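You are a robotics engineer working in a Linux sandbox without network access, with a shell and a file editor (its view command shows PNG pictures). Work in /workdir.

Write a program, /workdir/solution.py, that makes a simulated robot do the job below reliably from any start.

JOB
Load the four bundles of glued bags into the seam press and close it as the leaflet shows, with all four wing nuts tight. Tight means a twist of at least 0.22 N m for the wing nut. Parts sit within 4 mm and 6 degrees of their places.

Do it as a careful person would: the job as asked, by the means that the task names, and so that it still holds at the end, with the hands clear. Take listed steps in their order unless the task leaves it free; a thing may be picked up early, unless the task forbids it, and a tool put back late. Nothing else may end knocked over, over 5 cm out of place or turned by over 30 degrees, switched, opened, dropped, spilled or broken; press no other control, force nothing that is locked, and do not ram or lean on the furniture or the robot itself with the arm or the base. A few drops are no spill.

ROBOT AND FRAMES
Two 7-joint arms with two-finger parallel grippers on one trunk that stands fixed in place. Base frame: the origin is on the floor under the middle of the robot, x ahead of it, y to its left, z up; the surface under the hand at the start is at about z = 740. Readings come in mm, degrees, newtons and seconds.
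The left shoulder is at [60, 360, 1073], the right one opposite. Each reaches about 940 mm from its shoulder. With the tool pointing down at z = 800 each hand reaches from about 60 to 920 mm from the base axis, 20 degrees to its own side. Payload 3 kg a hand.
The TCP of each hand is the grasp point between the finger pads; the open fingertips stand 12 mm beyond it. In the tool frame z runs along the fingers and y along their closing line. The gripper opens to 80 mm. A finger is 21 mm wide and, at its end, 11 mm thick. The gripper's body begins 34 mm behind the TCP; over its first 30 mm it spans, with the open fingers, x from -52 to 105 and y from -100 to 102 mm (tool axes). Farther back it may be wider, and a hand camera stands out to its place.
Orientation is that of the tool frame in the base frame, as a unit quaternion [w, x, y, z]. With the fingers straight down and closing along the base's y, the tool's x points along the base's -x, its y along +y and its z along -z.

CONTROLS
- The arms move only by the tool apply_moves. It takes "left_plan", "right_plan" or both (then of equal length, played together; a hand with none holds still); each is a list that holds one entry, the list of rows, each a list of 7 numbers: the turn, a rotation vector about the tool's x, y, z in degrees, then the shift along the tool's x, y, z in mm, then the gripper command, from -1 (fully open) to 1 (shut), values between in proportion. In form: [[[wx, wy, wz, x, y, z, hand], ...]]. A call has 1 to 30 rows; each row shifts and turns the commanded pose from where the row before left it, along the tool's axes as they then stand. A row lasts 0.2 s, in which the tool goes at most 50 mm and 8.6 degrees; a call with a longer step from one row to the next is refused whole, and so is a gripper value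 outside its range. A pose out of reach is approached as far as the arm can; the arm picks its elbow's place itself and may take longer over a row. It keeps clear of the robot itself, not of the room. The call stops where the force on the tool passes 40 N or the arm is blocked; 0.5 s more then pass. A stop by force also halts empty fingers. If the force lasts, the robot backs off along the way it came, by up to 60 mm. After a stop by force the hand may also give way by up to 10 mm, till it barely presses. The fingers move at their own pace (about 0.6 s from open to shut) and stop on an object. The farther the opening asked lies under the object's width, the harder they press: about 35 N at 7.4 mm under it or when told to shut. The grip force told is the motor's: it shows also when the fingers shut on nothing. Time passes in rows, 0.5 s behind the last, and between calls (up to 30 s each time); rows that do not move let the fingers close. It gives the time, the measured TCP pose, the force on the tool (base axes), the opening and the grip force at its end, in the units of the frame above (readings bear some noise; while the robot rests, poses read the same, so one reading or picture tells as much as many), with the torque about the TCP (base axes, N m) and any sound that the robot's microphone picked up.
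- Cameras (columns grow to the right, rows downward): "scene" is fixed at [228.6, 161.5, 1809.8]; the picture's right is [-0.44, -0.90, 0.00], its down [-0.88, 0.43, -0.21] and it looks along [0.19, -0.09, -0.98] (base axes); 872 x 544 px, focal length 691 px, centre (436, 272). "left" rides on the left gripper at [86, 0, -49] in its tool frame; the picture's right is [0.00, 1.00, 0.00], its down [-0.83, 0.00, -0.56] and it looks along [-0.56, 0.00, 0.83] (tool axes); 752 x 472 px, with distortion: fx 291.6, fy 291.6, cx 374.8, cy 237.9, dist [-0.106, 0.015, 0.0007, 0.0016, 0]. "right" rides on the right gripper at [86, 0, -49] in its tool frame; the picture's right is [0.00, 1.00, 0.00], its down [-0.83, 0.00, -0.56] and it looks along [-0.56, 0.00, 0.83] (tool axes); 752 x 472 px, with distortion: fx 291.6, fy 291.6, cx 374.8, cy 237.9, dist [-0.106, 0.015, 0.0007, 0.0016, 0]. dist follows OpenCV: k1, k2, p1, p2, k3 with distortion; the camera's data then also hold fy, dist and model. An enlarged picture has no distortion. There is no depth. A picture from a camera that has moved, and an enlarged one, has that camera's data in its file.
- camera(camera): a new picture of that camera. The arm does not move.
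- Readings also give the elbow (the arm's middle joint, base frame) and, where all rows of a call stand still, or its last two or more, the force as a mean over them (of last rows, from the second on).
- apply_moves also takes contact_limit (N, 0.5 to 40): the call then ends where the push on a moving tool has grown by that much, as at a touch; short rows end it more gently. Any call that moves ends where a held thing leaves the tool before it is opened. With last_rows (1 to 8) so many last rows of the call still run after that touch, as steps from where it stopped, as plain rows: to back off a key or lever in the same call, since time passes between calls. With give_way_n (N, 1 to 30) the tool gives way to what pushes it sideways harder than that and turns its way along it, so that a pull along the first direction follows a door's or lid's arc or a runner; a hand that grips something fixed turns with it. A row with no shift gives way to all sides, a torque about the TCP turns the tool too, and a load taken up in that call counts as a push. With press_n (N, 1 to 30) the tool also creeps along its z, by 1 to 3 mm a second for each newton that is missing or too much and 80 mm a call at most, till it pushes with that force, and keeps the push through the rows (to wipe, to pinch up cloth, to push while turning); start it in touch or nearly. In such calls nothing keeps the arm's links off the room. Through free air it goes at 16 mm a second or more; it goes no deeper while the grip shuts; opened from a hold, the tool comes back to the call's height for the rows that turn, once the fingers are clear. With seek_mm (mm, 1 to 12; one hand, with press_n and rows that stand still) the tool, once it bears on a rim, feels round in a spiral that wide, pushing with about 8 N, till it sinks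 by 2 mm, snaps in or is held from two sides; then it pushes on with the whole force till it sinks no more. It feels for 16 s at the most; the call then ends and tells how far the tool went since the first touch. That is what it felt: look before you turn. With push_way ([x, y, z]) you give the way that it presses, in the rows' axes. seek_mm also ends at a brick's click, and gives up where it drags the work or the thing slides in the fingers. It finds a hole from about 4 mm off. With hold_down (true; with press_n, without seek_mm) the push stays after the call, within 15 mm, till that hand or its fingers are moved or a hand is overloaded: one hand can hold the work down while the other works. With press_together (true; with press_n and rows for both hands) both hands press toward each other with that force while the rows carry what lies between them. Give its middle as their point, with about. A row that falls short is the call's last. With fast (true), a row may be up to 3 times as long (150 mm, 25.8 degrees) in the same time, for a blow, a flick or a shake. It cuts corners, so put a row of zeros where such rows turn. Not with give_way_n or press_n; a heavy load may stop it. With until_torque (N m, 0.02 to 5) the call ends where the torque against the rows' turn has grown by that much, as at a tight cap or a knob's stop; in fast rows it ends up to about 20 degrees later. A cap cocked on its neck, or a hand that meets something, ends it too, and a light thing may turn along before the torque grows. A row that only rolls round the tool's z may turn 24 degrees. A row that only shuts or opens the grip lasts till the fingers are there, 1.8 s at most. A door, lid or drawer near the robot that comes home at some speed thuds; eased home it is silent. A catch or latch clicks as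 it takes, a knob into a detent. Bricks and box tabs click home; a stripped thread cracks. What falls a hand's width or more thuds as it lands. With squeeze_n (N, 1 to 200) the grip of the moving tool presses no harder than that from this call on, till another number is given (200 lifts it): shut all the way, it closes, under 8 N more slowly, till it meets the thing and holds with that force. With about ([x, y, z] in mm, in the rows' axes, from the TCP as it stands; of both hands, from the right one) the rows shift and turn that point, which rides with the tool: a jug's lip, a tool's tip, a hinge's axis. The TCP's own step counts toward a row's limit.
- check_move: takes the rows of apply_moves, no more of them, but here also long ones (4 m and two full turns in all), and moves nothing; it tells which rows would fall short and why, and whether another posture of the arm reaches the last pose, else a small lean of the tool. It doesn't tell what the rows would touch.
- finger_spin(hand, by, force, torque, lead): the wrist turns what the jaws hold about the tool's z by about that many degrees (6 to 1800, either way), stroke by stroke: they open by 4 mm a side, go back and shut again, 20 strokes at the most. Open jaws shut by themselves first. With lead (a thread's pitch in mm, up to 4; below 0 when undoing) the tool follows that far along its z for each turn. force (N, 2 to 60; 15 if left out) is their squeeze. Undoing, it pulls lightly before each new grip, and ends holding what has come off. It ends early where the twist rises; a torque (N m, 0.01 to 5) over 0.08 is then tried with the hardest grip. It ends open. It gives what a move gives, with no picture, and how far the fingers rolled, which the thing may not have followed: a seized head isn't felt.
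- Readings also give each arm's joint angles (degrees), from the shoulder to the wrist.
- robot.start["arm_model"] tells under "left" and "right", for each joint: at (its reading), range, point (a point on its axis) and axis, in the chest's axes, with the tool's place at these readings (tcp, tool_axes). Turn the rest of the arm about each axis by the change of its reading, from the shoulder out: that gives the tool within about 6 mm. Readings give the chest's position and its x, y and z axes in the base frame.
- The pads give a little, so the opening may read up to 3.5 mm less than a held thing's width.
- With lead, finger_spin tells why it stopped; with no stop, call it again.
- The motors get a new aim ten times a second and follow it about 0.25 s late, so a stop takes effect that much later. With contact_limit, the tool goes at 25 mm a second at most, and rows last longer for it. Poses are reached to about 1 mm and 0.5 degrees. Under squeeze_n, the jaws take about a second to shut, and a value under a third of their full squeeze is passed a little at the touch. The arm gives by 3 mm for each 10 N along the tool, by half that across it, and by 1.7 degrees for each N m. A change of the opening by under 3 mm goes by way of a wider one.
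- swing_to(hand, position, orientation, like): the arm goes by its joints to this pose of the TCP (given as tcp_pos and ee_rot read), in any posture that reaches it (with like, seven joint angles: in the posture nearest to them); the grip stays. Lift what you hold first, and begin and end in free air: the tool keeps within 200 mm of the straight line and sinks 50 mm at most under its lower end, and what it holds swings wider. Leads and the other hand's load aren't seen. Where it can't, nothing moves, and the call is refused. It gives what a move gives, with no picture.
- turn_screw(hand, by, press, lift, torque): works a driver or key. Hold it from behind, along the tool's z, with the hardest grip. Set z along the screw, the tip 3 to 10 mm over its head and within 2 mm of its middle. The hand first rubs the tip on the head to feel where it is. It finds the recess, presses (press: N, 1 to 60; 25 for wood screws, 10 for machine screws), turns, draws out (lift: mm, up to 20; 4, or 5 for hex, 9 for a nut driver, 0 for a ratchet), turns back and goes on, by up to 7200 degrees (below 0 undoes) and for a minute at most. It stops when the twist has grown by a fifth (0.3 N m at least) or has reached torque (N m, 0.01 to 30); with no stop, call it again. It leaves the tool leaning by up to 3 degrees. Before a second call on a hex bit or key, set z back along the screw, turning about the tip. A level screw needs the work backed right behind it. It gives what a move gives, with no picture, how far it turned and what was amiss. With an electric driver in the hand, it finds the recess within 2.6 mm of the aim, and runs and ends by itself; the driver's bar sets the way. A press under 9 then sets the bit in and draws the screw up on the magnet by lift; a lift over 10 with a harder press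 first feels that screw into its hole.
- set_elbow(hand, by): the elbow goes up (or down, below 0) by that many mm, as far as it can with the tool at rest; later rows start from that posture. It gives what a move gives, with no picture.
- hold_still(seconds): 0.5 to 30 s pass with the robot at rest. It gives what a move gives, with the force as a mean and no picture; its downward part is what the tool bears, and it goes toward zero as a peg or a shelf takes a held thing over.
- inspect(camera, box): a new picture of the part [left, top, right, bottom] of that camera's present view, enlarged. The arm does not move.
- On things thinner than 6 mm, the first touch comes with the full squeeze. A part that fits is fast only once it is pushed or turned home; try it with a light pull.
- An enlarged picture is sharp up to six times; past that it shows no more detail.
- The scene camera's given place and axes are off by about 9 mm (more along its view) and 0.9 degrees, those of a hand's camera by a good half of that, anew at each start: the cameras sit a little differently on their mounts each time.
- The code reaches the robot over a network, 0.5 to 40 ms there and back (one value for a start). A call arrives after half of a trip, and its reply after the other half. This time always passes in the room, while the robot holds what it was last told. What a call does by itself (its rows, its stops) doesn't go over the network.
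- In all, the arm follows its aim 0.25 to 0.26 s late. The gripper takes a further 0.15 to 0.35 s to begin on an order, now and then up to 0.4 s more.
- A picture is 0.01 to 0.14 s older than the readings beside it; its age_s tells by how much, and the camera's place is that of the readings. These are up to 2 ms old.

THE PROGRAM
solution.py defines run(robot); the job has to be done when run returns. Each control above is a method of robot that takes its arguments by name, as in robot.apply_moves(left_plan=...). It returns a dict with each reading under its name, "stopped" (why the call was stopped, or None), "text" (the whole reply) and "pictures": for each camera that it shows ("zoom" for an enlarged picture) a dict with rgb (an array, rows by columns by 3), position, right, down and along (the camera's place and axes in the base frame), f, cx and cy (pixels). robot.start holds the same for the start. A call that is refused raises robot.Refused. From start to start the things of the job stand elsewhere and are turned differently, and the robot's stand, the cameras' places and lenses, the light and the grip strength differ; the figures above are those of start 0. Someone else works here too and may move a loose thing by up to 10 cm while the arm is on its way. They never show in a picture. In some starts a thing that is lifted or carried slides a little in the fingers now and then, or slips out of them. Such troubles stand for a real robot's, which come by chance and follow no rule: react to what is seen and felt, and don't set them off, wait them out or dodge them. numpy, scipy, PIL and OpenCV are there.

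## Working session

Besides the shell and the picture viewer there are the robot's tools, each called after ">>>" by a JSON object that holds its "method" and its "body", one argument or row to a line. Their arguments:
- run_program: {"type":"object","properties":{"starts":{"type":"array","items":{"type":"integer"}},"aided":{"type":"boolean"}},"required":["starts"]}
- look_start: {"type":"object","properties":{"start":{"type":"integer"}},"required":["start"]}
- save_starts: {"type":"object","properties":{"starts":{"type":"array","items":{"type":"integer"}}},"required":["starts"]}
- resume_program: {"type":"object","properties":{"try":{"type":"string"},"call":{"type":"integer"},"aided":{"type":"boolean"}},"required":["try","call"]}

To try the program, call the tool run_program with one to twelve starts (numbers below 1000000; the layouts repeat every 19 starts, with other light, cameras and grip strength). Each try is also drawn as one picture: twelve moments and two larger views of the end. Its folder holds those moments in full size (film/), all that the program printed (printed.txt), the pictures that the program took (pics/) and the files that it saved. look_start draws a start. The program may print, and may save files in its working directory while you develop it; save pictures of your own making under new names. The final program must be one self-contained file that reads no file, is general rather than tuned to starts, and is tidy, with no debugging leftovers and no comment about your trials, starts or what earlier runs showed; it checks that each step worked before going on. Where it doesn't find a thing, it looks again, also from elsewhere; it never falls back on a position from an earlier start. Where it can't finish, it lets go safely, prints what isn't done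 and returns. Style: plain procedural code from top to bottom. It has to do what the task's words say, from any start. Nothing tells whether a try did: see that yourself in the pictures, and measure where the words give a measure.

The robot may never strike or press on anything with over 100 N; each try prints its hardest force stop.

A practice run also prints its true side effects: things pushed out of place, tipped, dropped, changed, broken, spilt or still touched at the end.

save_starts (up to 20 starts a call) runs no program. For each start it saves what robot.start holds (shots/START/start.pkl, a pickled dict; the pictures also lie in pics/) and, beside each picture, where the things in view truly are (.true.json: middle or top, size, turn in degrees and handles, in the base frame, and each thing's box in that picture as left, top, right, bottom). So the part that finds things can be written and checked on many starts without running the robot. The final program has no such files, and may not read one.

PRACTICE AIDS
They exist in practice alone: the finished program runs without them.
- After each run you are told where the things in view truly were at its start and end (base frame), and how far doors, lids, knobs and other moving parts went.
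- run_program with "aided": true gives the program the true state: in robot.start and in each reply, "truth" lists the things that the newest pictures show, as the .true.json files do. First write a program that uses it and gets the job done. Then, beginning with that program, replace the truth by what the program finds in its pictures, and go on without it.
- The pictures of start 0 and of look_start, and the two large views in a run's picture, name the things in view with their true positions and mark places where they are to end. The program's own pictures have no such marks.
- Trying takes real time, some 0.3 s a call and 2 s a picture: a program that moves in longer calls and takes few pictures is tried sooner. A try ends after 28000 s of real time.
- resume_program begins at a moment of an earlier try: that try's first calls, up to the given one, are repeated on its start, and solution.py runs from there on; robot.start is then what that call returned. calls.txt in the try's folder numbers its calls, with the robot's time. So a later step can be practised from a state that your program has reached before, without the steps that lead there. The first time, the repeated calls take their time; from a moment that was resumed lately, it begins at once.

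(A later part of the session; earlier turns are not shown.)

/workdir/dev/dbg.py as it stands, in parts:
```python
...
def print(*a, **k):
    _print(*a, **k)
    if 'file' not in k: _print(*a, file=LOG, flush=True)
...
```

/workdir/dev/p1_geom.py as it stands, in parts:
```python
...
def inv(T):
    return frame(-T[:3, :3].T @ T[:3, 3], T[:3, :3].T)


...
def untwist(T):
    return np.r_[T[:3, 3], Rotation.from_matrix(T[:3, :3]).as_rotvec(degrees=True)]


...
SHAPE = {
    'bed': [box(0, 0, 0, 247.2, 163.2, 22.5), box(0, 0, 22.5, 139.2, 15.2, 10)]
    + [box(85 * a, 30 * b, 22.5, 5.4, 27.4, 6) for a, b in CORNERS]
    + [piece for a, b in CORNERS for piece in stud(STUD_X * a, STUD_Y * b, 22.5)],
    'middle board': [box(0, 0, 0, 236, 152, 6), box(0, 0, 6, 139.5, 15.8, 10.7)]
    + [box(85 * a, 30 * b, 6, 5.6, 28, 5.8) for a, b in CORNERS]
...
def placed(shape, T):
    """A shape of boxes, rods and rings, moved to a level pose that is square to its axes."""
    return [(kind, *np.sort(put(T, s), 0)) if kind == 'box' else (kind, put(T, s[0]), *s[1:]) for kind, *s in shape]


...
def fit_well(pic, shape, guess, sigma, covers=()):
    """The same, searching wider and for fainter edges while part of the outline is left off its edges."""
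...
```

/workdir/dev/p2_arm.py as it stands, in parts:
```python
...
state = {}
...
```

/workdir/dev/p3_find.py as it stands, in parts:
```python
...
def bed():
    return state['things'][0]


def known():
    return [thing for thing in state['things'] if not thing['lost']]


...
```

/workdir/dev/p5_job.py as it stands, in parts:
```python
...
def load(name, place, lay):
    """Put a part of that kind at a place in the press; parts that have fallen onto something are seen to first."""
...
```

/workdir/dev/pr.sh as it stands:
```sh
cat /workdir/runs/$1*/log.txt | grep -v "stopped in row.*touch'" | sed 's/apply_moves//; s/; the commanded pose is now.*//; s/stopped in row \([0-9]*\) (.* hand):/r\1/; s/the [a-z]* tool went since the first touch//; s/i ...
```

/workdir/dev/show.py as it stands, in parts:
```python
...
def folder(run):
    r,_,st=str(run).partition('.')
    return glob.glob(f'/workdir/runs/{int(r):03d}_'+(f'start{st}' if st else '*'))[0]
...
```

```bash
cd /workdir/dev; export OMP_NUM_THREADS=1
cat > t49.py <<'E'
import pickle,time,sys,re
from show import load as loadp, folder, draw, sheet
for f in ('p1_geom.py','p2_arm.py','p3_find.py','p4_plan.py','p5_job.py'): exec(open(f).read())
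def log(*a): pass
np.set_printoptions(precision=2,suppress=True,linewidth=200)
def fit2(pic,sigma,out):
    shape, others = [], []
    for thing in known():
        if thing['loaded'] and thing['name'] not in out:
            shape += placed(SHAPE[thing['name']], inv(bed()['pose']) @ thing['pose'])
        else:
            others.append((SHAPE[thing['name']], thing['pose']))
    return fit_well(pic, shape, bed()['pose'], sigma, others)
for run in sys.argv[1:]:
    PT=pickle.load(open(folder(run)+'/points.pkl','rb'))
    step=None; todo={}
    for l in open(folder(run)+'/log.txt'):
        m=re.match(r'\[(\d+) \d+s\] +(STEP|press) (.*)',l)
        if m and m[2]=='STEP': step=int(m[3])
        elif m and step is not None and step>=3 and sum(s==step for s,_ in todo.values())<2: todo[int(m[1])]=(step,float(l.split()[-1]))
    for pic in loadp(run):
        if pic['call'] in todo:
            step,q0=todo[pic['call']]
            state.update(pickle.loads(PT[step]))
            sigma=[3,3,1,.2,.2,.5]
            T,q=fit2(pic,sigma,('bundle','wing nut'))
            B,qb=fit2(pic,sigma,('bundle','wing nut','middle board'))
            print(f"{run} {pic['call']} step {step} was {q0} rigid {q:.2f} nomid {qb:.2f} {untwist(inv(T)@B)[[0,1,2,5]]}",flush=True)
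E
(python t49.py 47.68 47.59 47.61 47.63 47.64 47.67 > a.txt &) ; python t49.py 47.69 47.71 47.72 47.75 47.76 47.79 > b.txt; sleep 15; cat a.txt b.txt | awk '{s=$4<6?"early":"late"; n[s]++; a[s]+=$8; b[s]+=$10; if($8<.72)la[s]++; if($10<.72)lb[s]++} END{for(k in n) print k,n[k],a[k]/n[k],b[k]/n[k],la[k],lb[k]}'; cat a.txt b.txt | awk '$4<6'
```

```text
late 214 0.787383 0.789112 35 35
early 34 0.647059 0.770588 13 11
47.68 250 step 3 was 0.72 rigid 0.73 nomid 0.93 [-1.26  1.6  -0.23  0.37]
47.68 317 step 5 was 0.66 rigid 0.66 nomid 0.91 [-1.92  0.27  0.84 -0.48]
47.68 335 step 5 was 0.75 rigid 0.70 nomid 0.95 [-1.65  1.44 -0.25  0.02]
47.59 325 step 5 was 0.81 rigid 0.81 nomid 0.89 [ 0.49  0.03 -0.1  -0.05]
47.59 338 step 5 was 0.76 rigid 0.32 nomid 0.62 [-0.08  0.19  0.01 -0.12]
47.61 261 step 4 was 0.94 rigid 0.93 nomid 0.88 [-0.1   0.23 -0.63  0.  ]
47.61 284 step 4 was 0.94 rigid 0.95 nomid 0.92 [-0.16  0.28 -0.48 -0.02]
47.61 327 step 5 was 0.95 rigid 0.94 nomid 0.92 [-0.1   0.25 -0.13 -0.03]
47.61 340 step 5 was 0.89 rigid 0.23 nomid 0.59 [ 0.    0.7   0.05 -0.13]
47.63 267 step 5 was 0.86 rigid 0.86 nomid 0.90 [ 0.15 -0.09 -0.2   0.02]
47.63 280 step 5 was 0.78 rigid 0.27 nomid 0.61 [-0.06 -1.75  0.18  0.29]
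47.64 226 step 3 was 0.94 rigid 0.93 nomid 0.95 [ 0.22 -0.32  0.1  -0.16]
47.64 249 step 4 was 0.91 rigid 0.94 nomid 0.94 [0. 0. 0. 0.]
47.64 278 step 5 was 0.82 rigid 0.82 nomid 0.92 [ 0.01 -0.09 -0.03  0.02]
47.64 291 step 5 was 0.91 rigid 0.13 nomid 0.37 [ 0.03 -2.34 -0.03  0.41]
47.67 358 step 5 was 0.95 rigid 0.96 nomid 0.92 [-0.63  0.81 -0.24  0.11]
47.67 380 step 5 was 0.95 rigid 0.78 nomid 0.87 [-1.66  0.1   0.65 -0.01]
47.69 274 step 3 was 0.91 rigid 0.91 nomid 0.90 [0.29 0.77 0.05 0.32]
47.69 324 step 5 was 0.85 rigid 0.85 nomid 0.95 [0.18 0.11 0.43 0.16]
47.69 337 step 5 was 0.86 rigid 0.30 nomid 0.67 [-0.01 -0.07 -0.02  0.03]
47.71 312 step 5 was 0.88 rigid 0.88 nomid 0.94 [-0.47 -0.54  0.07  0.01]
47.71 325 step 5 was 0.86 rigid 0.36 nomid 0.65 [ 0.02  0.17  0.12 -0.03]
47.72 339 step 5 was 0.73 rigid 0.72 nomid 0.90 [ 0.06 -0.06  0.07  0.01]
47.72 352 step 5 was 0.75 rigid 0.32 nomid 0.56 [-0.   -0.03 -0.02  0.01]
47.75 207 step 3 was 0.0 rigid 0.00 nomid 0.00 [0. 0. 0. 0.]
47.75 259 step 5 was 0.87 rigid 0.87 nomid 0.92 [ 0.15  0.03  0.25 -0.01]
47.75 272 step 5 was 0.93 rigid 0.17 nomid 0.53 [-0.    1.84 -0.01 -0.32]
47.76 249 step 3 was 0.9 rigid 0.85 nomid 0.90 [ 0.03 -0.03 -0.01 -0.02]
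47.76 277 step 3 was 0.9 rigid 0.87 nomid 0.91 [ 0.05  0.15  0.19 -0.05]
47.76 336 step 4 was 0.82 rigid 0.85 nomid 0.84 [ 1.67  2.08 -0.27  0.28]
47.76 363 step 5 was 0.82 rigid 0.82 nomid 0.89 [-0.21  0.04 -0.03 -0.01]
47.76 376 step 5 was 0.89 rigid 0.22 nomid 0.47 [-0.05 -2.31 -0.3   0.39]
47.79 289 step 5 was 0.95 rigid 0.95 nomid 0.93 [-0.33 -0.23  0.23  0.01]
47.79 302 step 5 was 0.92 rigid 0.10 nomid 0.15 [-0.22 -1.34 -0.02  0.1 ]
```

```bash
cd /workdir/dev; cat a.txt b.txt | awk '$4>=6' | sed 's/[][]/ /g' | awk '{d=sqrt($11^2+$12^2); if(d>1.2 || ($8-$10>.06) || ($10-$8>.06)) print}' | head -40; cat a.txt b.txt | wc -l
```

```text
47.68 754 step 7 was 0.71 rigid 0.72 nomid 0.69  -1.13  1.17 -0.54 -0.12 
47.68 803 step 8 was 0.79 rigid 0.81 nomid 0.88   0.08 -0.   -0.01 -0.03 
47.68 828 step 9 was 0.74 rigid 0.69 nomid 0.72   0.67  1.83 -0.46 -0.07 
47.68 856 step 10 was 0.81 rigid 0.80 nomid 0.79  -1.47  1.95 -0.57 -0.03 
47.59 563 step 13 was 0.82 rigid 0.84 nomid 0.83   1.04  2.19 -1.48  0.19 
47.59 630 step 14 was 0.7 rigid 0.66 nomid 0.63   0.14 -1.32  0.47 -0.14 
47.59 697 step 15 was 0.83 rigid 0.84 nomid 0.82   4.26  3.53 -1.05  0.13 
47.59 714 step 15 was 0.77 rigid 0.76 nomid 0.75  -0.7  -1.57 -0.06  0.58 
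47.59 881 step 17 was 0.72 rigid 0.73 nomid 0.80  -0.49  0.94 -0.98  0.04 
47.61 402 step 7 was 0.69 rigid 0.73 nomid 0.65   0.14 -0.24  0.03  0.08 
47.61 507 step 11 was 0.89 rigid 0.82 nomid 0.89  -1.14  0.09  0.21 -0.08 
47.61 727 step 15 was 0.69 rigid 0.67 nomid 0.96  -0.77  1.67 -0.07  0.88 
47.63 312 step 7 was 0.82 rigid 0.85 nomid 0.86  -3.52  2.19 -1.96 -0.12 
47.63 391 step 10 was 0.71 rigid 0.72 nomid 0.81   0.06  3.08 -1.26  0.47 
47.64 296 step 6 was 0.76 rigid 0.78 nomid 0.88  -2.55  2.3  -1.17  0.01 
47.64 378 step 9 was 0.72 rigid 0.72 nomid 0.80   0.05  0.01 -0.02  0.06 
47.67 398 step 6 was 0.95 rigid 0.93 nomid 0.82   0.86 -0.88  0.49 -0.05 
47.67 481 step 9 was 0.76 rigid 0.76 nomid 0.70   0.99  3.51 -0.95  0.24 
47.69 886 step 17 was 0.76 rigid 0.75 nomid 0.76   1.14  1.85 -1.97  0.09 
47.71 563 step 13 was 0.78 rigid 0.78 nomid 0.80  -2.61 -1.23  0.69  0.51 
47.71 630 step 14 was 0.61 rigid 0.61 nomid 0.51  -0.4   0.09 -0.33  0.15 
47.72 494 step 11 was 0.75 rigid 0.74 nomid 0.72   0.82  1.45 -0.58  0.08 
47.75 382 step 10 was 0.79 rigid 0.81 nomid 0.71   0.87 -3.39  1.36  0.13 
47.76 606 step 13 was 0.8 rigid 0.81 nomid 0.82  -1.07  2.66 -0.94 -0.08 
47.76 616 step 13 was 0.72 rigid 0.70 nomid 0.76  0.   0.01 0.   0.   
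47.76 925 step 17 was 0.67 rigid 0.69 nomid 0.63   0.36  2.69 -0.19 -0.23 
47.79 309 step 6 was 0.69 rigid 0.69 nomid 0.86   0.02 -0.01  0.01 -0.   
47.79 465 step 12 was 0.82 rigid 0.94 nomid 1.00  -0. -0.  0. -0. 
47.79 533 step 13 was 0.81 rigid 0.81 nomid 0.83  -1.28 -0.14  0.4  -0.02 
47.79 598 step 14 was 0.73 rigid 0.78 nomid 0.78  -0.25  1.75 -0.78 -0.18 
251
```

```bash
cd /workdir/dev; bash pr.sh 047_start64 160 | grep -v " spot \| fit \| press \|stroke\| gap \|opening\|in hand\| left [0-9]\|hop \| cal \|stud" | sed -n '1,140p'
```

```text
[22 31s] mount left [ 1.63 -6.35 17.04 -0.11 -0.03 0.29 375. -56.44 739.65 91.79] 0.91
[39 58s] mount right [ -1.59 -1.07 2.46 -0.21 0.58 0.19 375.2 -55.45 740.22 91.92] 0.63
[66 67s] survey left {'bundle': 4, 'wing nut': 2} 0
[82 86s] survey right {} 2
[82 86s] STEP 0
[82 86s] SHIFT to [320. 140. 754.] 0.0 part lean 0.0
[82 86s] FETCH washer right [261.69 -89.88 740.04] rel [ 0. 0. 14.] 75.18 0.0 open 30.64 cost 1.01
[100 134s] SHIFT to [620. 0. 762.92] 12.0 part lean 0.0
[100 134s] FETCH wing nut right [ 765.88 -261.22 740.22] rel [ 0. 0. 22.92] 20.75 12.0 open 52 cost 1.44
[118 173s] SHIFT to [ 640. -160. 755.92] 12.0 part lean 0.0
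[118 173s] FETCH washer right [629.23 -56.29 739.85] rel [ 0. 0. 15.92] -37.2 12.0 open 27.34 cost 4.71
[135 210s] FETCH bundle right [ 593.86 -290.88 741.34] rel [-38. 0. 24.] 38.61 0.0 open 65 cost 0.65
[156 250s] STEP 1
[156 250s] SHIFT to [ 583.09 -256.2 754.5 ] 0.0 part lean 0.0
[156 250s] FETCH clamp bar right [513.97 -67.07 738.61] rel [24. 0. 14.5] 2.89 0.0 open 33.0 cost 0.15
[172 283s] FETCH bundle right [ 492.29 -301.98 741.89] rel [-38. 0. 24.] 36.67 0.0 open 65 cost 0.67
[193 321s] STEP 2
[193 321s] FETCH middle board right [341.15 317.41 739.1 ] rel [ 0. 0. 19.5] -23.53 0.0 open 26 cost 0.56
[219 367s] STEP 3
[219 367s] FETCH bundle right [ 403.73 -298.85 741.19] rel [-8. 0. 24.] 28.78 0.0 open 65 cost 0.21
[242 406s] STEP 4
[242 406s] FETCH bundle left [ 299.74 -285.24 741.39] rel [ 8. -0. 24.] 23.05 0.0 open 62.42 cost 1.03
[265 448s] STEP 5
[265 448s] FETCH top board left [561.13 313.3 740.82] rel [ 0. 0. 26.5] -42.71 0.0 open 26 cost 0.06
[291 491s] STEP 6
[291 491s] FETCH clamp bar left [568.13 -14.16 739.57] rel [-24. 0. 14.5] -3.43 0.0 open 34 cost 1.13
[314 534s] STEP 7
[314 534s] FETCH clamp bar right [ 581.3 -279.38 740. ] rel [24. 0. 14.5] 26.36 0.0 open 34 cost 0.89
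[339 577s] STEP 8
[339 577s] FETCH washer right [ 581.13 -150.75 739.75] rel [ 0. 0. 14.] 4.88 0.0 open 32 cost 0.04
[364 617s] STEP 9
[364 617s] FETCH washer right [ 637.12 -160.63 739.6 ] rel [ 0. 0. 14.] -43.1 0.0 open 32 cost 0.28
[382 647s] touch 0.8
[383 650s] * [': [-0.1, -0.9, -18.4]', 'r5 sank
[390 658s] STEP 10
[390 658s] FETCH washer left [319.45 141.2 740. ] rel [ 0. 0. 14.] -11.71 0.0 open 32 cost 0.48
[417 703s] STEP 11
[417 703s] FETCH washer right [ 649.93 -108.47 738.84] rel [ 0. 0. 14.] -73.21 0.0 open 30.67 cost 0.86
[437 737s] touch 0.1
[438 741s] * [': [-2.5, -0.1, -18.9]', 'r5 sank
[445 749s] STEP 12
[445 749s] FETCH wing nut left [461.17 132.75 740.27] rel [ 0. 0. 21.] -16.8 0.0 open 52 cost 0.02
[465 787s] touch -4.7 [ 0.3 -0.6 0.2 0.04 0.01 0.01]
[466 792s] * [': [0.0, 0.0, 0.0]', 'r5 sank
[468 799s] turned 224.37 5.34 [-5.2 1.2 3.2 -0.03 0. -0.01]
[512 902s] STEP 13
[512 902s] FETCH wing nut left [595.63 124.11 740.32] rel [ 0. 0. 21.] 35.21 0.0 open 52 cost 0.14
[530 932s] touch -3.4 [-0.1 0.1 0.3 0.01 0.03 -0.02]
[531 937s] * [': [-1.5, 0.1, -0.1]', 'r5 sank
[532 944s] turned 222.68 5.83 [-5.8 1.5 4.5 -0.12 0.11 0. ]
[576 1048s] STEP 14
[576 1048s] FETCH wing nut right [ 669.13 -244.84 740.12] rel [ 0. 0. 21.] -28.39 0.0 open 52 cost 0.93
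[589 1072s] * ['r8 the held thing left the tool
The wing nut slipped out of the fingers; looking again.
[609 1086s] survey left {'wing nut': 1} 2
[618 1106s] survey right {} 2
[618 1106s] FETCH wing nut right [ 679.81 -263.16 740.48] rel [ 0. 0. 21.] -26.74 0.0 open 52 cost 0.97
[632 1137s] * ['heard: thud', 'r21 the held thing left the tool
The wing nut slipped out of the fingers; looking again.
[652 1148s] survey left {'wing nut': 1} 3
[668 1171s] survey right {'wing nut': 1} 7
[677 1196s] survey left {} 7
[677 1196s] FETCH wing nut right [619.15 -2.26 740.31] rel [ 0. 0. 21.] -49.0 0.0 open 52 cost 0.96
[697 1238s] touch -2.2 [ 0.1 -0.4 1.1 0.02 0.02 0. ]
[698 1243s] * [': [0.3, -0.9, -0.1]', 'r5 sank
[700 1250s] turned 224.79 7.56 [ 3.5 0.9 2.5 -0.09 0.03 0.04]
[744 1355s] STEP 15
[744 1355s] SHIFT to [ 640. -200. 753.] 0.0 part lean 117.97
[744 1355s] FETCH wing nut right [ 639.88 -203.66 752.77] rel [ 0. 0. 13.] -16.5 0.0 open 30.5 cost 1.5
[754 1373s] ground -2.23 [-0.7 0.4 -0.3 0.01 0.02 0.05]
[779 1406s] survey left {'wing nut': 1} 2
[795 1425s] survey right {'wing nut': 1} 8
[804 1448s] survey left {} 8
[804 1448s] SHIFT to [ 615.34 -193.89 755.8 ] 19.01 part lean 87.0
[804 1448s] FETCH wing nut right [ 642.67 -194.24 752.8 ] rel [ 0. 0. 14.92] 22.4 12.0 open 48.33 cost 3.47
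[815 1469s] ground 0.02 [-0.5 0.6 0.1 0.02 0. 0.05]
[842 1498s] survey left {'wing nut': 1} 1
[857 1522s] survey right {'wing nut': 1} 5
[866 1546s] survey left {} 5
[866 1546s] SHIFT to [ 600. -200. 753.] 0.0 part lean 117.95
[866 1546s] FETCH wing nut right [ 614.21 -189.59 752.66] rel [ 0. 0. 13.] -25.58 0.0 open 30.5 cost 1.5
[877 1569s] ground -1.53 [-1.2 -0.6 0.2 0.01 0. 0.04]
[903 1599s] survey left {'wing nut': 1} 1
[915 1622s] survey right {'wing nut': 1} 5
[925 1641s] survey left {} 5
[925 1641s] SHIFT to [ 615.16 -193.38 755.63] 21.32 part lean 87.0
[925 1641s] FETCH wing nut right [ 596.89 -195.38 753.6 ] rel [ 0. 0. 14.92] 65.12 12.0 open 46.27 cost 6.49
[936 1663s] ground -1.51 [ 0.2 0.1 0.2 0. -0.02 0.01]
[962 1689s] survey left {'wing nut': 1} 2
[978 1713s] survey right {'wing nut': 1} 7
[988 1734s] survey left {} 7
[988 1734s] SHIFT to [ 580. -200. 753.] 0.0 part lean 118.32
[988 1734s] FETCH wing nut right [ 609.2 -190.4 752.72] rel [ 0. 0. 13.] -24.43 0.0 open 30.5 cost 1.5
[999 1757s] ground -2.47 [ 0.3 1.1 0.1 -0.01 0.01 0. ]
[1024 1787s] survey left {'wing nut': 1} 2
[1040 1810s] survey right {'wing nut': 1} 7
[1049 1836s] survey left {} 7
[1049 1836s] SHIFT to [ 581.34 -192.56 755.8 ] 18.46 part lean 87.0
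[1049 1836s] FETCH wing nut right [ 577.11 -193.54 752.64] rel [ 0. 0. 14.92] 63.03 12.0 open 52 cost 1.55
[1060 1858s] ground -1.55 [ 0.1 -0.2 0.5 -0.02 -0.01 -0.01]
[1087 1887s] survey left {'wing nut': 1} 1
[1102 1913s] survey right {'wing nut': 1} 6
[1111 1940s] survey left {} 6
[1111 1940s] SHIFT to [ 562.58 -167.57 758. ] 46.27 part lean 32.0
[1111 1940s] FETCH wing nut right [ 586.95 -182.9 749.22] rel [ 0. 0. 14.92] 15.79 12.0 open 52 cost 1.44
[1122 1962s] ground -1.47 [-0.1 0.5 -0.2 0.03 -0.01 0.02]
[1140 1991s] survey left {} 0
[1145 1998s] survey right {} 0
[1145 1998s] FETCH wing nut left [ 565.6 -159.35 740.27] rel [ 0. 0. 14.] 61.03 0.0 open 26.6 cost 1.88
[1164 2032s] touch -0.9 [-0.5 0.3 -0.9 -0.02 0.04 0.03]
[1165 2038s] * [': [-1.1, 0.5, -0.2]', 'r5 sank
[1166 2044s] turned 223.08 5.17 [-4.6 0.6 2.6 0.04 -0.03 -0.01]
[1214 2151s] STEP 16
[1214 2151s] TIGHTEN left [ 431.88 -154.91 840.07] 43.42
[1222 2160s] nut [ 1.05 -2.5 0.16 0.11 -0.03 2.64] 0.88 0.66
[1235 2210s] * ['r30 torque
[1238 2214s] TIGHTEN right [312.2 41.37 840.07] 23.85
[1246 2225s] nut [ -0.09 2.58 0.21 -0.05 0.09 178.84] 0.93 0.71
[1259 2270s] * ['r21 torque
[1262 2274s] TIGHTEN left [ 320.12 -157.17 838.82] 55.39
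[1270 2286s] nut [-1.76 -0.04 1.01 0.08 -0.04 -0.75] 0.91 1.51
[1283 2336s] * ['r26 torque
[1286 2340s] TIGHTEN right [421.84 46.21 838.82] -45.9
[1294 2354s] nut [-1.2 1.14 0.48 0.03 -0.06 0.83] 0.96 0.98
[1307 2405s] * ['r25 torque
[1310 2409s] STEP 17
[1310 2409s] TIGHTEN left [ 432.5 -152.19 838.51] 55.57
[1318 2422s] nut [ 0.33 1.18 -0.3 0.09 -0.05 175.52] 0.93 -0.1
[1324 2439s] * ['r20 torque
[1327 2444s] TIGHTEN right [312.31 41.47 838.34] 71.88
[1335 2454s] nut [ -1.08 0.63 -0.05 -0.02 -0.09 174.72] 0.8 -0.04
[1342 2481s] * ['r18 torque
[1345 2486s] TIGHTEN left [ 324.53 -159.82 839.16] 63.47
[1353 2498s] nut [-2.87 -0.21 -0.48 -0.02 0.05 -5.79] 0.96 0.75
[1359 2516s] * ['r20 torque
[1362 2521s] TIGHTEN right [424. 47.98 839.03] -24.47
[1370 2533s] nut [-0.99 -0.23 0.07 0.05 0.04 -1.57] 0.92 1.17
[1376 2551s] * ['r20 torque
[1379 2555s] STEP 18
[1379 2555s] TIGHTEN right [ 436.3 -152.74 838.52] 61.46
```

```bash
cd /workdir/dev; cat p4_plan.py
```

```text
# ---------------------------------------------------------------- choosing grips

# For each part: (width between the fingers, heights of the fingertips, shifts along the part, turns of the hand).
GRIPS = {
    'bundle': [(55, (12,), (8, 20, 38, 50), (0, 180))],
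    'middle board': [(16, (7.5,), (0, -15, 15, -30, 30, -45, 45), (0, 180))],
    'top board': [(16, (14.5,), (0, -15, 15, -30, 30, -45, 45), (0, 180))],
    'clamp bar': [(24, (2.5, 5, 7.5), (-24, 24, -33, 33, -12, 12, 0, -45, 45, -60, 60), (0, 180))],
    'bar on edge': [(12, (13,), (0, -24, 24, -45, 45), (0, 180))],
    'washer': [(22, (2, 4.5), (0,), range(0, 360, 15))],
    'wing nut': [(42, (9,), (0,), (90, 270)), (16.6, (2, 5), (0,), (0, 180, 20, 200, -20, 160))],
}
# A toppled part is pinched across its width or, failing that, along its axis, that far up the axis.
TOPPLED_GRIPS = {'washer': [(22, (4,), (0,), (90, 270)), (9.5, (6,), (0,), (0, 180))],
                 'wing nut': [(42, (1,), (0,), (90, 270)), (20.5, (1,), (0,), (0, 180))]}
PINCH = {'washer': 4.5, 'wing nut': 12}
# The leans from which it sinks onto its foot, or onto its side, when it is let go.
ONTO_FOOT, ONTO_SIDE = 32, 87
TILTS = (0, -12, 12, -24, 24, 36, 45)
ROOM = 3


def toppled(part):
    return part['name'] in SMALL and part['pose'][2, 2] < .5


def footing(part):
    """The frame in which a part's grips are given: its own or, if it is toppled, a level one on the ground under it."""
    T = part['pose']
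    if not toppled(part):
        return T
    x, y, _ = put(T, [0, 0, PINCH[part['name']]])
    return flat((x, y, put(T, surface(part['name']))[:, 2].min()), np.degrees(np.arctan2(T[1, 0], T[0, 0])))


def grip_pose(way):
    return footing(way['part']) @ way['rel']


def grips(part, tilts):
    """All ways to hold a part: the tool's pose in the part's footing, the width, and how awkward it is."""
    for kind, (width, tips, shifts, turns) in enumerate((TOPPLED_GRIPS if toppled(part) else GRIPS)[part['name']]):
        for tip, shift, spin, tilt in product(tips, shifts, turns, tilts):
            height = tip + 10.5 * np.sin(np.radians(abs(tilt))) + TIP * np.cos(np.radians(tilt))
            yield (flat((0, 0, 0), spin) @ tool_at((-shift, 0, height), 0, tilt), width,
                   1.5 * kind + .7 * (tip - tips[0]) + .3 * shifts.index(shift) + .12 * abs(tilt))


def room(G, width, points=np.empty((0, 3))):
    """The least gap between the hand, on its way down to the pose G, and the table or these points."""
    x, y, z = put(inv(G), points).T
    outside = np.abs(y) - width / 2
    gaps = [np.maximum.reduce([np.abs(x) - 10.5, outside - 12.5, -outside, z - TIP + 8 * (z > TIP)]),
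            np.maximum.reduce([np.abs(x) - 15, outside - 24, -outside, z + 6.5])]
    for _, lo, hi in HAND:
        gaps.append(np.maximum.reduce([lo[0] - x, x - hi[0], np.abs(y) - hi[1], z - hi[2] + 4]) - 3)
        gaps.append(put(G, list(product((lo[0], hi[0]), (lo[1], hi[1]), (hi[2],))))[:, 2] - TABLE)
    return np.concatenate(gaps).min()


def cramped(hand, G):
    """Whether, on the way down to G, the hand comes near the other arm's base or the wrist comes near the press."""
    base = np.linalg.norm(put(G, [(0, -104, -70), (0, 104, -70), (0, 0, -330)])[:, :2] - (60, -360 * SIDE[hand]), axis=1)
    flange = put(G, (0, 0, -207))
    across = np.cross(G[:3, 2], ((60, 360 * SIDE[hand], 1473) - flange))
    across /= np.linalg.norm(across)
    joint = put(inv(bed()['pose']), flange + 88 * np.cross(across, G[:3, 2]) + np.outer((-70, 0, 70), across))
    return (base < (125, 125, 195)).any() or np.linalg.norm(np.maximum(np.abs(joint) - (105, 60, 120), 0), axis=1).min() < 70


def strain(hand, G):
    """How near the arm comes to its limits on the way down to G; infinite where it can't go."""
    r = radius(hand, G[:3, 3] - 207 * G[:3, 2])
    outward = r - radius(hand, G[:3, 3])
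    if not 308 + 1.1 * max(0, -outward) < r < 778 - .4 * max(0, outward) \
            or not -122 < SIDE[hand] * wrist(hand, G) < 145 or lean_of(G) > 50 or G[2, 2] > 0 or cramped(hand, G):
        return np.inf
    return (max(0, 350 - r) + max(0, r - 720)) / 25 + (wrist(hand, G) / 110) ** 4


def failures(G):
    """How often a grip like this one has gone wrong."""
    return sum((np.abs(untwist(inv(G) @ old)) < (10, 10, 4, 14, 14, 40)).all() for old in state['failed'])


def ways_to_pick(part, things, tilts=(0,)):
    """The grips with which a hand can get at a part, the best first."""
    points, ways = obstacles(things, part['pose'], part), []
    for rel, width, awkward in grips(part, tilts):
        G = footing(part) @ rel
        hands = [hand for hand in SIDE if strain(hand, G) < np.inf]
        gap = room(G, width, points) if hands else 0
        if gap >= ROOM:
            awkward += 4 * failures(G)
            ways += [dict(part=part, hand=hand, rel=rel, held=inv(G) @ part['pose'], width=width, opening=width + min(gap, 10),
                          cost=awkward + strain(hand, G) + .15 * max(0, 10 - gap) ** 2) for hand in hands]
    return sorted(ways, key=lambda way: way['cost'])


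def way_to_put(way, place, points, least):
    """The way of picking, completed by the best turn of the part at a place; None if there is none."""
    spins = range(0, 360, 15) if way['part']['name'] in ('washer', 'wing nut') else (0, 180)
    start, options = way['part']['pose'] @ way['rel'], []
    for spin in spins:
        G = place @ flat((0, 0, 0), spin) @ way['rel']
        swivel = abs(tool_yaw(way['hand'], G) - tool_yaw(way['hand'], start))
        options.append((strain(way['hand'], G) + swivel / 120, spin, G))
    for cost, spin, G in sorted(options, key=lambda option: option[0]):
        if cost < np.inf and room(G, way['width'] + 4, points) >= least:
            return dict(way, spin=flat((0, 0, 0), spin), cost=way['cost'] + cost)


def way_to_load(part, place, things):
    """The best way to take a part straight to its place in the press; None if there is none."""
    points = obstacles([thing for thing in things if thing['loaded']], place, within=170)
    best = None
    for way in [] if toppled(part) else ways_to_pick(part, things):
        if best and way['cost'] >= best['cost']:
            break
        way = way_to_put(way, place, points, .5)
        if way and (not best or way['cost'] < best['cost']):
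            best = way
    return best


def laid(part, lean):
    """The pose of a part on the table, over the origin: flat or, if it is toppled, turned back to that lean at most."""
    if not toppled(part):
        return frame((0, 0, TABLE))
    T = inv(footing(part)) @ part['pose']
    T = frame(R=turn('x', min(0, lean - np.degrees(np.arctan2(-T[1, 2], T[2, 2]))))) @ T
    return up(T, TABLE - put(T, surface(part['name']))[:, 2].min())


def settable(ways, lean=180):
    """Those of the ways to hold a part with which it can be set down on the table, each with the part's pose at rest."""
    ways = [dict(way, rest=laid(way['part'], lean)) for way in ways]
    ends = [way['rest'] @ inv(way['held']) for way in ways]
    return [way for way, G in zip(ways, ends) if room(G, way['width']) >= 6 and lean_of(G) < 50]


def ways_to_right(part, things):
    """The ways to turn a toppled part back onto its foot or, from farther over, onto its side."""
    return settable(ways_to_pick(part, things, (-12,)), ONTO_SIDE if part['pose'][2, 2] < -.25 else ONTO_FOOT)


def inside_by(point):
    """How far a point lies within the part of the table where the things stood at first."""
    return cv2.pointPolygonTest(state['table'], (float(point[0]), float(point[1])), True)


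def among_things(point):
    """Whether a point lies so far within it that no wall or furniture is near."""
    return inside_by(point) > 45


def way_to_shift(ways, things, works):
    """One of these ways, completed by a free spot that works for what comes next; None if there is none."""
    if not ways:
        return None
    part, rest = ways[0]['part'], ways[0]['rest']
    ways, others = [way for way in ways if way['cost'] < ways[0]['cost'] + 5][:40], [thing for thing in things if thing is not part]
    crowd, body = cKDTree(obstacles(others, rest, None, np.inf)[:, :2]), surface(part['name'])[::3]
    spots = [(apart(frame((x, y, 0)), part['pose']) + .4 * abs(spin), x, y, spin)
             for x in range(240, 700, 20) for y in range(-500, 500, 20) if among_things((x, y))
             for spin in (range(-135, 181, 45) if toppled(part) else (0, -45, 45, 90))]
    for _, x, y, spin in sorted(spots):
        spot = flat((x, y, 0), yaw_of(footing(part)) + spin) @ rest
        if crowd.query(put(spot, body)[:, :2], distance_upper_bound=28)[0].min() < np.inf:
            continue
        points = obstacles(others, spot, within=330)
        for way in ways:
            G = spot @ inv(way['held'])
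            if strain(way['hand'], G) < 3 and among_things(spot[:3, 3] - 150 * G[:3, 2]) and room(G, way['width'] + 6, points) >= 6:
                if works(dict(part, pose=spot), others):
                    return dict(way, goal=G)
                break


def within_reach(name, things):
    """How many loose parts of a kind a hand can get at."""
    return sum(bool(ways_to_pick(part, things)) for part in things if part['name'] == name and not part['loaded'])


def way_to_push(part, things):
    """How the shut fingers can tip over a bar that is on edge, or slide a part lengthwise so that a hand can get at one more."""
    name, others = part['name'], [thing for thing in things if thing is not part]
    on_edge, points, ways = name == 'bar on edge', obstacles(others, part['pose'], within=400), []
    for heading, length in product((90, 270), (20,)) if on_edge else product((0, 180), (40, 70, 100, 140)):
        ahead = part['pose'] @ flat((0, 0, 0), heading)
        half = put(inv(ahead) @ part['pose'], surface(name)).max(0)
        x, y, _ = put(inv(ahead), points).T
        moved = dict(part, name=KIND[name], pose=shifted(part['pose'], length * ahead[:3, 0]))
        if ((0 < x) & (x < half[0] + length + 6) & (np.abs(y) < half[1] - 1)).any():
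            continue
        if not on_edge and (inside_by(moved['pose'][:3, 3]) < 0 or within_reach(name, others + [moved]) <= within_reach(name, things)):
            continue
        for spin, hand in product((0, 180), SIDE):
            G = ahead @ tool_at((-half[0] - 18, 0, TIP + (16 if on_edge else 4)), spin)
            stroke = ahead[:3, :3] @ (length + 7, 0, 6 * on_edge)
            path = [shifted(G, t * stroke) for t in np.linspace(0, 1, 9)]
            cost = max(strain(hand, T) for T in path) + length / 50 + 3 * (not among_things(moved['pose'][:3, 3])) + 4 * failures(G)
            if cost < np.inf and min(room(T, 10, points) for T in path) >= ROOM:
                ways.append(dict(part=part, hand=hand, rel=inv(part['pose']) @ G, width=0, opening=10, cost=cost,
                                 stroke=stroke, moved=moved))
    return min(ways, key=lambda way: way['cost'], default=None)


def way_to_better(part, things, works):
    """The next move toward getting a part onto its foot at a spot that works; None if there is none."""
    if part['name'] == 'bar on edge':
        return way_to_push(part, things) or way_to_shift(settable(ways_to_pick(part, things, TILTS)), things, way_to_push)
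    if not toppled(part):
        ways = ways_to_pick(part, things, TILTS)
        if not ways and on_table(part['pose']) and part['name'] not in SMALL:
            return way_to_push(part, things)
        return way_to_shift(settable(ways), things, works)
    if ways_to_right(part, things):
        return way_to_shift(ways_to_right(part, things), things, lambda moved, others: True)
    return way_to_shift(settable(ways_to_pick(part, things) or ways_to_pick(part, things, TILTS)), things, ways_to_right)
```

```bash
cd /workdir/dev; sed -n '1,150p' p1_geom.py; cat p2_arm.py
```

```text
"""Load the seam press: bundles, boards, clamp bars, washers and wing nuts, in the leaflet's order.

Lengths are in mm. A pose is a 4 x 4 matrix. A part's frame has its origin in the middle of its
underside, x along its length and z up.
"""
from functools import cache
from itertools import product

import cv2
import numpy as np
from scipy.optimize import least_squares
from scipy.spatial import ConvexHull, cKDTree
from scipy.spatial.transform import Rotation

# ---------------------------------------------------------------- poses


def frame(p=(0, 0, 0), R=np.eye(3)):
    T = np.eye(4)
    T[:3, :3], T[:3, 3] = R, p
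    return T


def turn(axis, degrees):
    return Rotation.from_euler(axis, degrees, degrees=True).as_matrix()


def flat(p, yaw):
    return frame(p, turn('z', yaw))


def inv(T):
    return frame(-T[:3, :3].T @ T[:3, 3], T[:3, :3].T)


def put(T, points):
    return np.asarray(points, float) @ T[:3, :3].T + T[:3, 3]


def twist(d):
    """Pose from a shift and a rotation vector in degrees."""
    return frame(d[:3], Rotation.from_rotvec(d[3:], degrees=True).as_matrix())


def untwist(T):
    return np.r_[T[:3, 3], Rotation.from_matrix(T[:3, :3]).as_rotvec(degrees=True)]


def shifted(T, d):
    return frame(T[:3, 3] + d, T[:3, :3])


def up(T, dz):
    return shifted(T, [0, 0, dz])


def level(T):
    return flat(T[:3, 3], yaw_of(T))


def yaw_of(T):
    return np.degrees(np.arctan2(T[1, 0] - T[0, 1], T[0, 0] + T[1, 1]))


def lean_of(T):
    return np.degrees(np.arccos(min(1., abs(T[2, 2]))))


def nearest(angle, to, period=360):
    return to + (angle - to + period / 2) % period - period / 2


def apart(A, B):
    return np.linalg.norm(A[:2, 3] - B[:2, 3])


# ---------------------------------------------------------------- shapes


def box(x, y, z, lx, ly, h):
    return 'box', np.array([x - lx / 2, y - ly / 2, z]), np.array([x + lx / 2, y + ly / 2, z + h])


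def rod(x, y, z, r, h):
    return 'rod', np.array([x, y, z], float), r, h


def panel(x, y, z, lx, ly):
    return 'panel', *box(x, y, z, lx, ly, 0)[1:]


def ring(x, y, z, r):
    return 'ring', np.array([x, y, z], float), r


def plate(corners, thickness):
    """A convex outline in the x-z plane, that thick along y."""
    faces = [np.array([(x, y, z) for x, z in corners], float) for y in (-thickness / 2, thickness / 2)]
    return 'plate', faces, np.unique(ConvexHull(np.vstack(faces)).equations.round(6), axis=0)


def stud(x, y, z):
    return [rod(x, y, z, 3.92, STUD_TOP - 1.7 - z), rod(x, y, STUD_TOP - 1.7, 3, 1.7)]


CORNERS = [(-1, -1), (1, 1), (-1, 1), (1, -1)]
STUD_X, STUD_Y, STUD_TOP = 100, 56, 109
POCKET_Y = 37.5
TABLE = 740
WING = [(8, 2.5), (13.9, 4.2), (20.9, 12), (20.5, 19.3), (18.2, 22.3), (12.2, 22.4), (7.1, 12.1)]
SHAPE = {
    'bed': [box(0, 0, 0, 247.2, 163.2, 22.5), box(0, 0, 22.5, 139.2, 15.2, 10)]
    + [box(85 * a, 30 * b, 22.5, 5.4, 27.4, 6) for a, b in CORNERS]
    + [piece for a, b in CORNERS for piece in stud(STUD_X * a, STUD_Y * b, 22.5)],
    'middle board': [box(0, 0, 0, 236, 152, 6), box(0, 0, 6, 139.5, 15.8, 10.7)]
    + [box(85 * a, 30 * b, 6, 5.6, 28, 5.8) for a, b in CORNERS]
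    + [ring(STUD_X * a, STUD_Y * b, 6, 5.3) for a, b in CORNERS],
    'top board': [box(0, 0, 0, 235.6, 151.6, 11.5), box(0, 0, 11.5, 139.3, 15.3, 20.5)]
    + [ring(STUD_X * a, STUD_Y * b, 11.5, 5.3) for a, b in CORNERS],
    'leaflet': [box(155, 0, -2, 300, 420, 2), panel(50.5, -101.5, 0, 69, 102)],
    'bundle': [box(0, 0, 0, 160, 54.6, 18), panel(-44.55, 0, 18, 64, 48.1), panel(44.55, 0, 18, 64, 48.1)],
    'clamp bar': [box(0, 0, 0, 151.5, 24, 12), ring(-STUD_Y, 0, 12, 5.2), ring(STUD_Y, 0, 12, 5.2)],
    'bar on edge': [box(0, 0, 0, 151.5, 12, 24), panel(0, 0, .3, 151.5, 12)],
    'washer': [rod(0, 0, 0, 11, 9), ring(0, 0, 9, 4.6), ring(0, 0, .3, 11)],
    'wing nut': [rod(0, 0, 0, 8.4, 11.1), ring(0, 0, 11.1, 4.4), ring(0, 0, .3, 8.4)]
    + [plate([(a * x, z) for x, z in WING], 3.8) for a in (-1, 1)],
}
# In the tool's frame: the gripper's rail, its rounded body in five steps, the camera, its stalk and the wrist.
HAND = [box(0, 0, -34, 48, 170, 12), box(0, 0, -104, 62, 208, 73), box(0, 0, -104, 78, 166, 69),
        box(0, 0, -104, 92, 158, 63), box(0, 0, -104, 104, 150, 55), box(0, 0, -104, 82, 188, 56),
        box(88, 0, -81, 34, 26, 33), box(55, 0, -95, 50, 10, 27), box(0, 0, -260, 170, 170, 156)]


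def placed(shape, T):
    """A shape of boxes, rods and rings, moved to a level pose that is square to its axes."""
    return [(kind, *np.sort(put(T, s), 0)) if kind == 'box' else (kind, put(T, s[0]), *s[1:]) for kind, *s in shape]


def line_points(a, b, step):
    a, b = np.array(a, float), np.array(b, float)
    length = np.linalg.norm(b - a)
    n = max(1, int(length / step + .137))
    return a + ((np.arange(n) + .5) / n)[:, None] * (b - a), np.tile((b - a) / length, (n, 1))


def ring_points(centre, r, step):
    a = np.linspace(0, 2 * np.pi, max(12, int(2 * np.pi * r / step)), endpoint=False)
    return centre + r * np.c_[np.cos(a), np.sin(a), 0 * a], np.c_[-np.sin(a), np.cos(a), 0 * a]


# ---------------------------------------------------------------- arms and hand cameras

DOWN = np.diag([-1., 1, -1])
SIDE = {'left': 1, 'right': -1}
OTHER = {'left': 'right', 'right': 'left'}
MOUNT = frame((86, 0, -49), np.array([[0, -.8269, -.5624], [1, 0, 0], [0, -.5624, .8269]]))
TIP = 12
state = {}


def order(control, **arguments):
    """Call one of the robot's controls and keep its readings."""
    reply = getattr(state['robot'], control)(**arguments)
    state['readings'].update(reply)
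    state['calls'] = state.get('calls', 0) + 1  # DEV
    note_call(control, reply)  # DEV
    return reply


def reading(hand, name):
    return np.array(state['readings'][hand + '_' + name], float)


def tool(hand):
    return frame(reading(hand, 'tcp_pos'), Rotation.from_quat(np.roll(reading(hand, 'ee_rot'), -1)).as_matrix())


def tool_at(p, yaw, tilt=0.):
    return frame(p, turn('z', yaw) @ turn('y', tilt) @ DOWN)


def bearing(hand, p):
    return np.degrees(np.arctan2(p[1] - 360 * SIDE[hand], p[0] - 60))


def radius(hand, p):
    return np.hypot(p[1] - 360 * SIDE[hand], p[0] - 60)


def easy_yaw(hand, p):
    """The tool's yaw at which the wrist is in the middle of its range."""
    return bearing(hand, p) - 45 * SIDE[hand]


def tool_yaw(hand, T):
    return nearest(np.degrees(np.arctan2(-T[0, 1], T[1, 1])), easy_yaw(hand, T[:3, 3]))


def wrist(hand, G):
    return tool_yaw(hand, G) - easy_yaw(hand, G[:3, 3])


def play(hand, rows, **options):
    """Run rows of (turn, shift) with the hand's present grip, till they end or the call is stopped."""
    rows = [[float(v) for v in row] + [state['grip'][hand]] for row in rows]
    for first in range(0, len(rows), 30):
        reply = order('apply_moves', **{hand + '_plan': [rows[first:first + 30]]}, **options)
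        if reply['stopped']:
            break
    return reply


def rows_to(hand, start, goal, pace):
    """Rows along a straight line, eased in and out, that turn the wrist the way that it can go."""
    yaws = [tool_yaw(hand, T) for T in (start, goal)]
    leans = [turn('z', -yaw) @ T[:3, :3] for yaw, T in zip(yaws, (start, goal))]
    lean = Rotation.from_matrix(leans[0].T @ leans[1]).as_rotvec(degrees=True)
    shift = goal[:3, 3] - start[:3, 3]
    size = max(np.linalg.norm(shift) / 45, (abs(yaws[1] - yaws[0]) + np.linalg.norm(lean)) / 8) / pace
    n = int(np.ceil(size)) + (2 if size > 1 else 0)
    weights = np.ones(max(n, 1))
    if n > 2:
        weights[[0, -1]] = .4
    rows, last = [], start
    for t in np.cumsum(weights) / weights.sum():
        here = frame(start[:3, 3] + t * shift,
                     turn('z', yaws[0] + t * (yaws[1] - yaws[0])) @ leans[0] @ twist(np.r_[0, 0, 0, t * lean])[:3, :3])
        rows.append(np.roll(untwist(inv(last) @ here), 3))
        last = here
    return rows


def go(hand, *goals, pace=1., **options):
    """Move the tool through these poses and let it settle."""
    rows, start = [], tool(hand)
    for goal in goals:
        rows += rows_to(hand, start, goal, pace)
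        start = goal
    return play(hand, rows + [np.zeros(6)] * 2, **options)


def glide(hand, *goals, pace=.3, limit=None, give_way=30):
    """A short move in the yielding mode, which is the exact one; tells whether the tool touched something."""
    options = {'contact_limit': limit} if limit else {}
    return bool(go(hand, *goals, pace=pace, give_way_n=give_way, **options)['stopped'])


def swing(hand, goal):
    """Move by the joints to a pose in free air, ending with the elbow straight up; failing that, in a straight line."""
    p = goal[:3, 3] - 207 * goal[:3, 2]
    out, up = radius(hand, p) - 88, p[2] - 1073
    d = np.clip(np.hypot(out, up), 210, 715)
    shoulder = 75.4 - np.degrees(np.arctan2(up, out) + np.arccos((327 ** 2 + d * d - 393 ** 2) / (654 * d)))
    elbow = 206.7 - np.degrees(np.arccos((327 ** 2 + 393 ** 2 - d * d) / (654 * 393)))
    like = [-SIDE[hand] * bearing(hand, p), shoulder, 0, elbow, 0, 180 - shoulder - elbow,
            SIDE[hand] * (tool_yaw(hand, goal) - bearing(hand, p))]
    try:
        order('swing_to', hand=hand, position=goal[:3, 3].tolist(), like=[float(q) for q in like],
              orientation=np.roll(Rotation.from_matrix(goal[:3, :3]).as_quat(), 1).tolist())
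    except state['robot'].Refused:
        log('    ! swing refused', hand, tool(hand)[:3, 3], goal[:3, 3])  # DEV
        go(hand, goal, pace=.7)
    order('hold_still', seconds=.5)


def open_to(hand, opening, **options):
    state['grip'][hand] = float(np.clip(1 - opening / 40, -1, 1))
    play(hand, [np.zeros(6)] * 2, **options)
    return float(reading(hand, 'opening'))


def look(hand, at=None, width=None):
    """A picture of the hand's camera, enlarged to about that width round a point if one is given."""
    T = tool(hand)
    if at is None:
        pic = order('camera', camera=hand)['pictures'][hand]
    else:
        lens = state['lens'][hand]
        point = put(inv(T @ state['mount'][hand]), [at])
        size = np.array(lens['rgb'].shape[1::-1])
        half = np.minimum(max(lens['f'] * width / max(point[0, 2], 1) / 2, size[0] / 12) * size / size[0], size / 2)
        middle = np.clip(pixels(lens, point)[0], half, size - half)
        pic = order('inspect', camera=hand, box=[int(v) for v in np.r_[middle - half, middle + half]])['pictures']['zoom']
    pic = dict(pic, hand=hand, tool=T, camera=T @ state['mount'][hand], opening=float(reading(hand, 'opening')))
    keep(pic)  # DEV
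    return pic


def aimed_at(point, distance, yaw, tilt=0., below=0.):
    """The tool's pose from which its camera sees a point, that many degrees under the picture's middle."""
    R = tool_at((0, 0, 0), yaw, tilt)[:3, :3]
    ray = R @ MOUNT[:3, :3] @ turn('x', -below)[:, 2]
    return frame(np.asarray(point) - distance * ray - R @ MOUNT[:3, 3], R)


def begin(robot):
    state.update(robot=robot, readings=dict(robot.start), mount={hand: MOUNT for hand in SIDE},
                 lens={hand: robot.start['pictures'].get(hand) for hand in SIDE},
                 grip={hand: -1. for hand in SIDE}, things=[], failed=[], refuted=[], started=False)
```

```bash
cd /workdir/runs; ls 047_start68 | head -20; ls 047_start68/film | head -20; cat 047_start68/printed.txt | tail -40 | cut -c1-250
```

```text
calls.txt
film
film.png
log.txt
pics
pics.pkl
points.pkl
printed.txt
solution.py
state.pkl
00_0s.png
01_50s.png
02_137s.png
03_219s.png
04_343s.png
05_556s.png
06_848s.png
07_1045s.png
08_1284s.png
09_1586s.png
10_2169s.png
11_2469s.png
The clamp bar is not where it was seen; looking again.
The bundle slipped out of the fingers; looking again.
The top board was not put in: the press is not where it was seen; looking again.
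The top board was not put in: the press is not where it was seen; looking again.
The top board was not put in: the press is not where it was seen; looking again.
The top board slipped out of the fingers; looking again.
The top board was not put in: the press is not where it was seen; looking again.
The top board was not put in: the press is not where it was seen; looking again.
The top board was not put in: the press is not where it was seen; looking again.
The top board slipped out of the fingers; looking again.
The top board was not put in: the press is not where it was seen; looking again.
The top board was not put in: the press is not where it was seen; looking again.
real 2954 MB 239 cpu 227
The press is loaded and closed, and all four wing nuts are tight.
```

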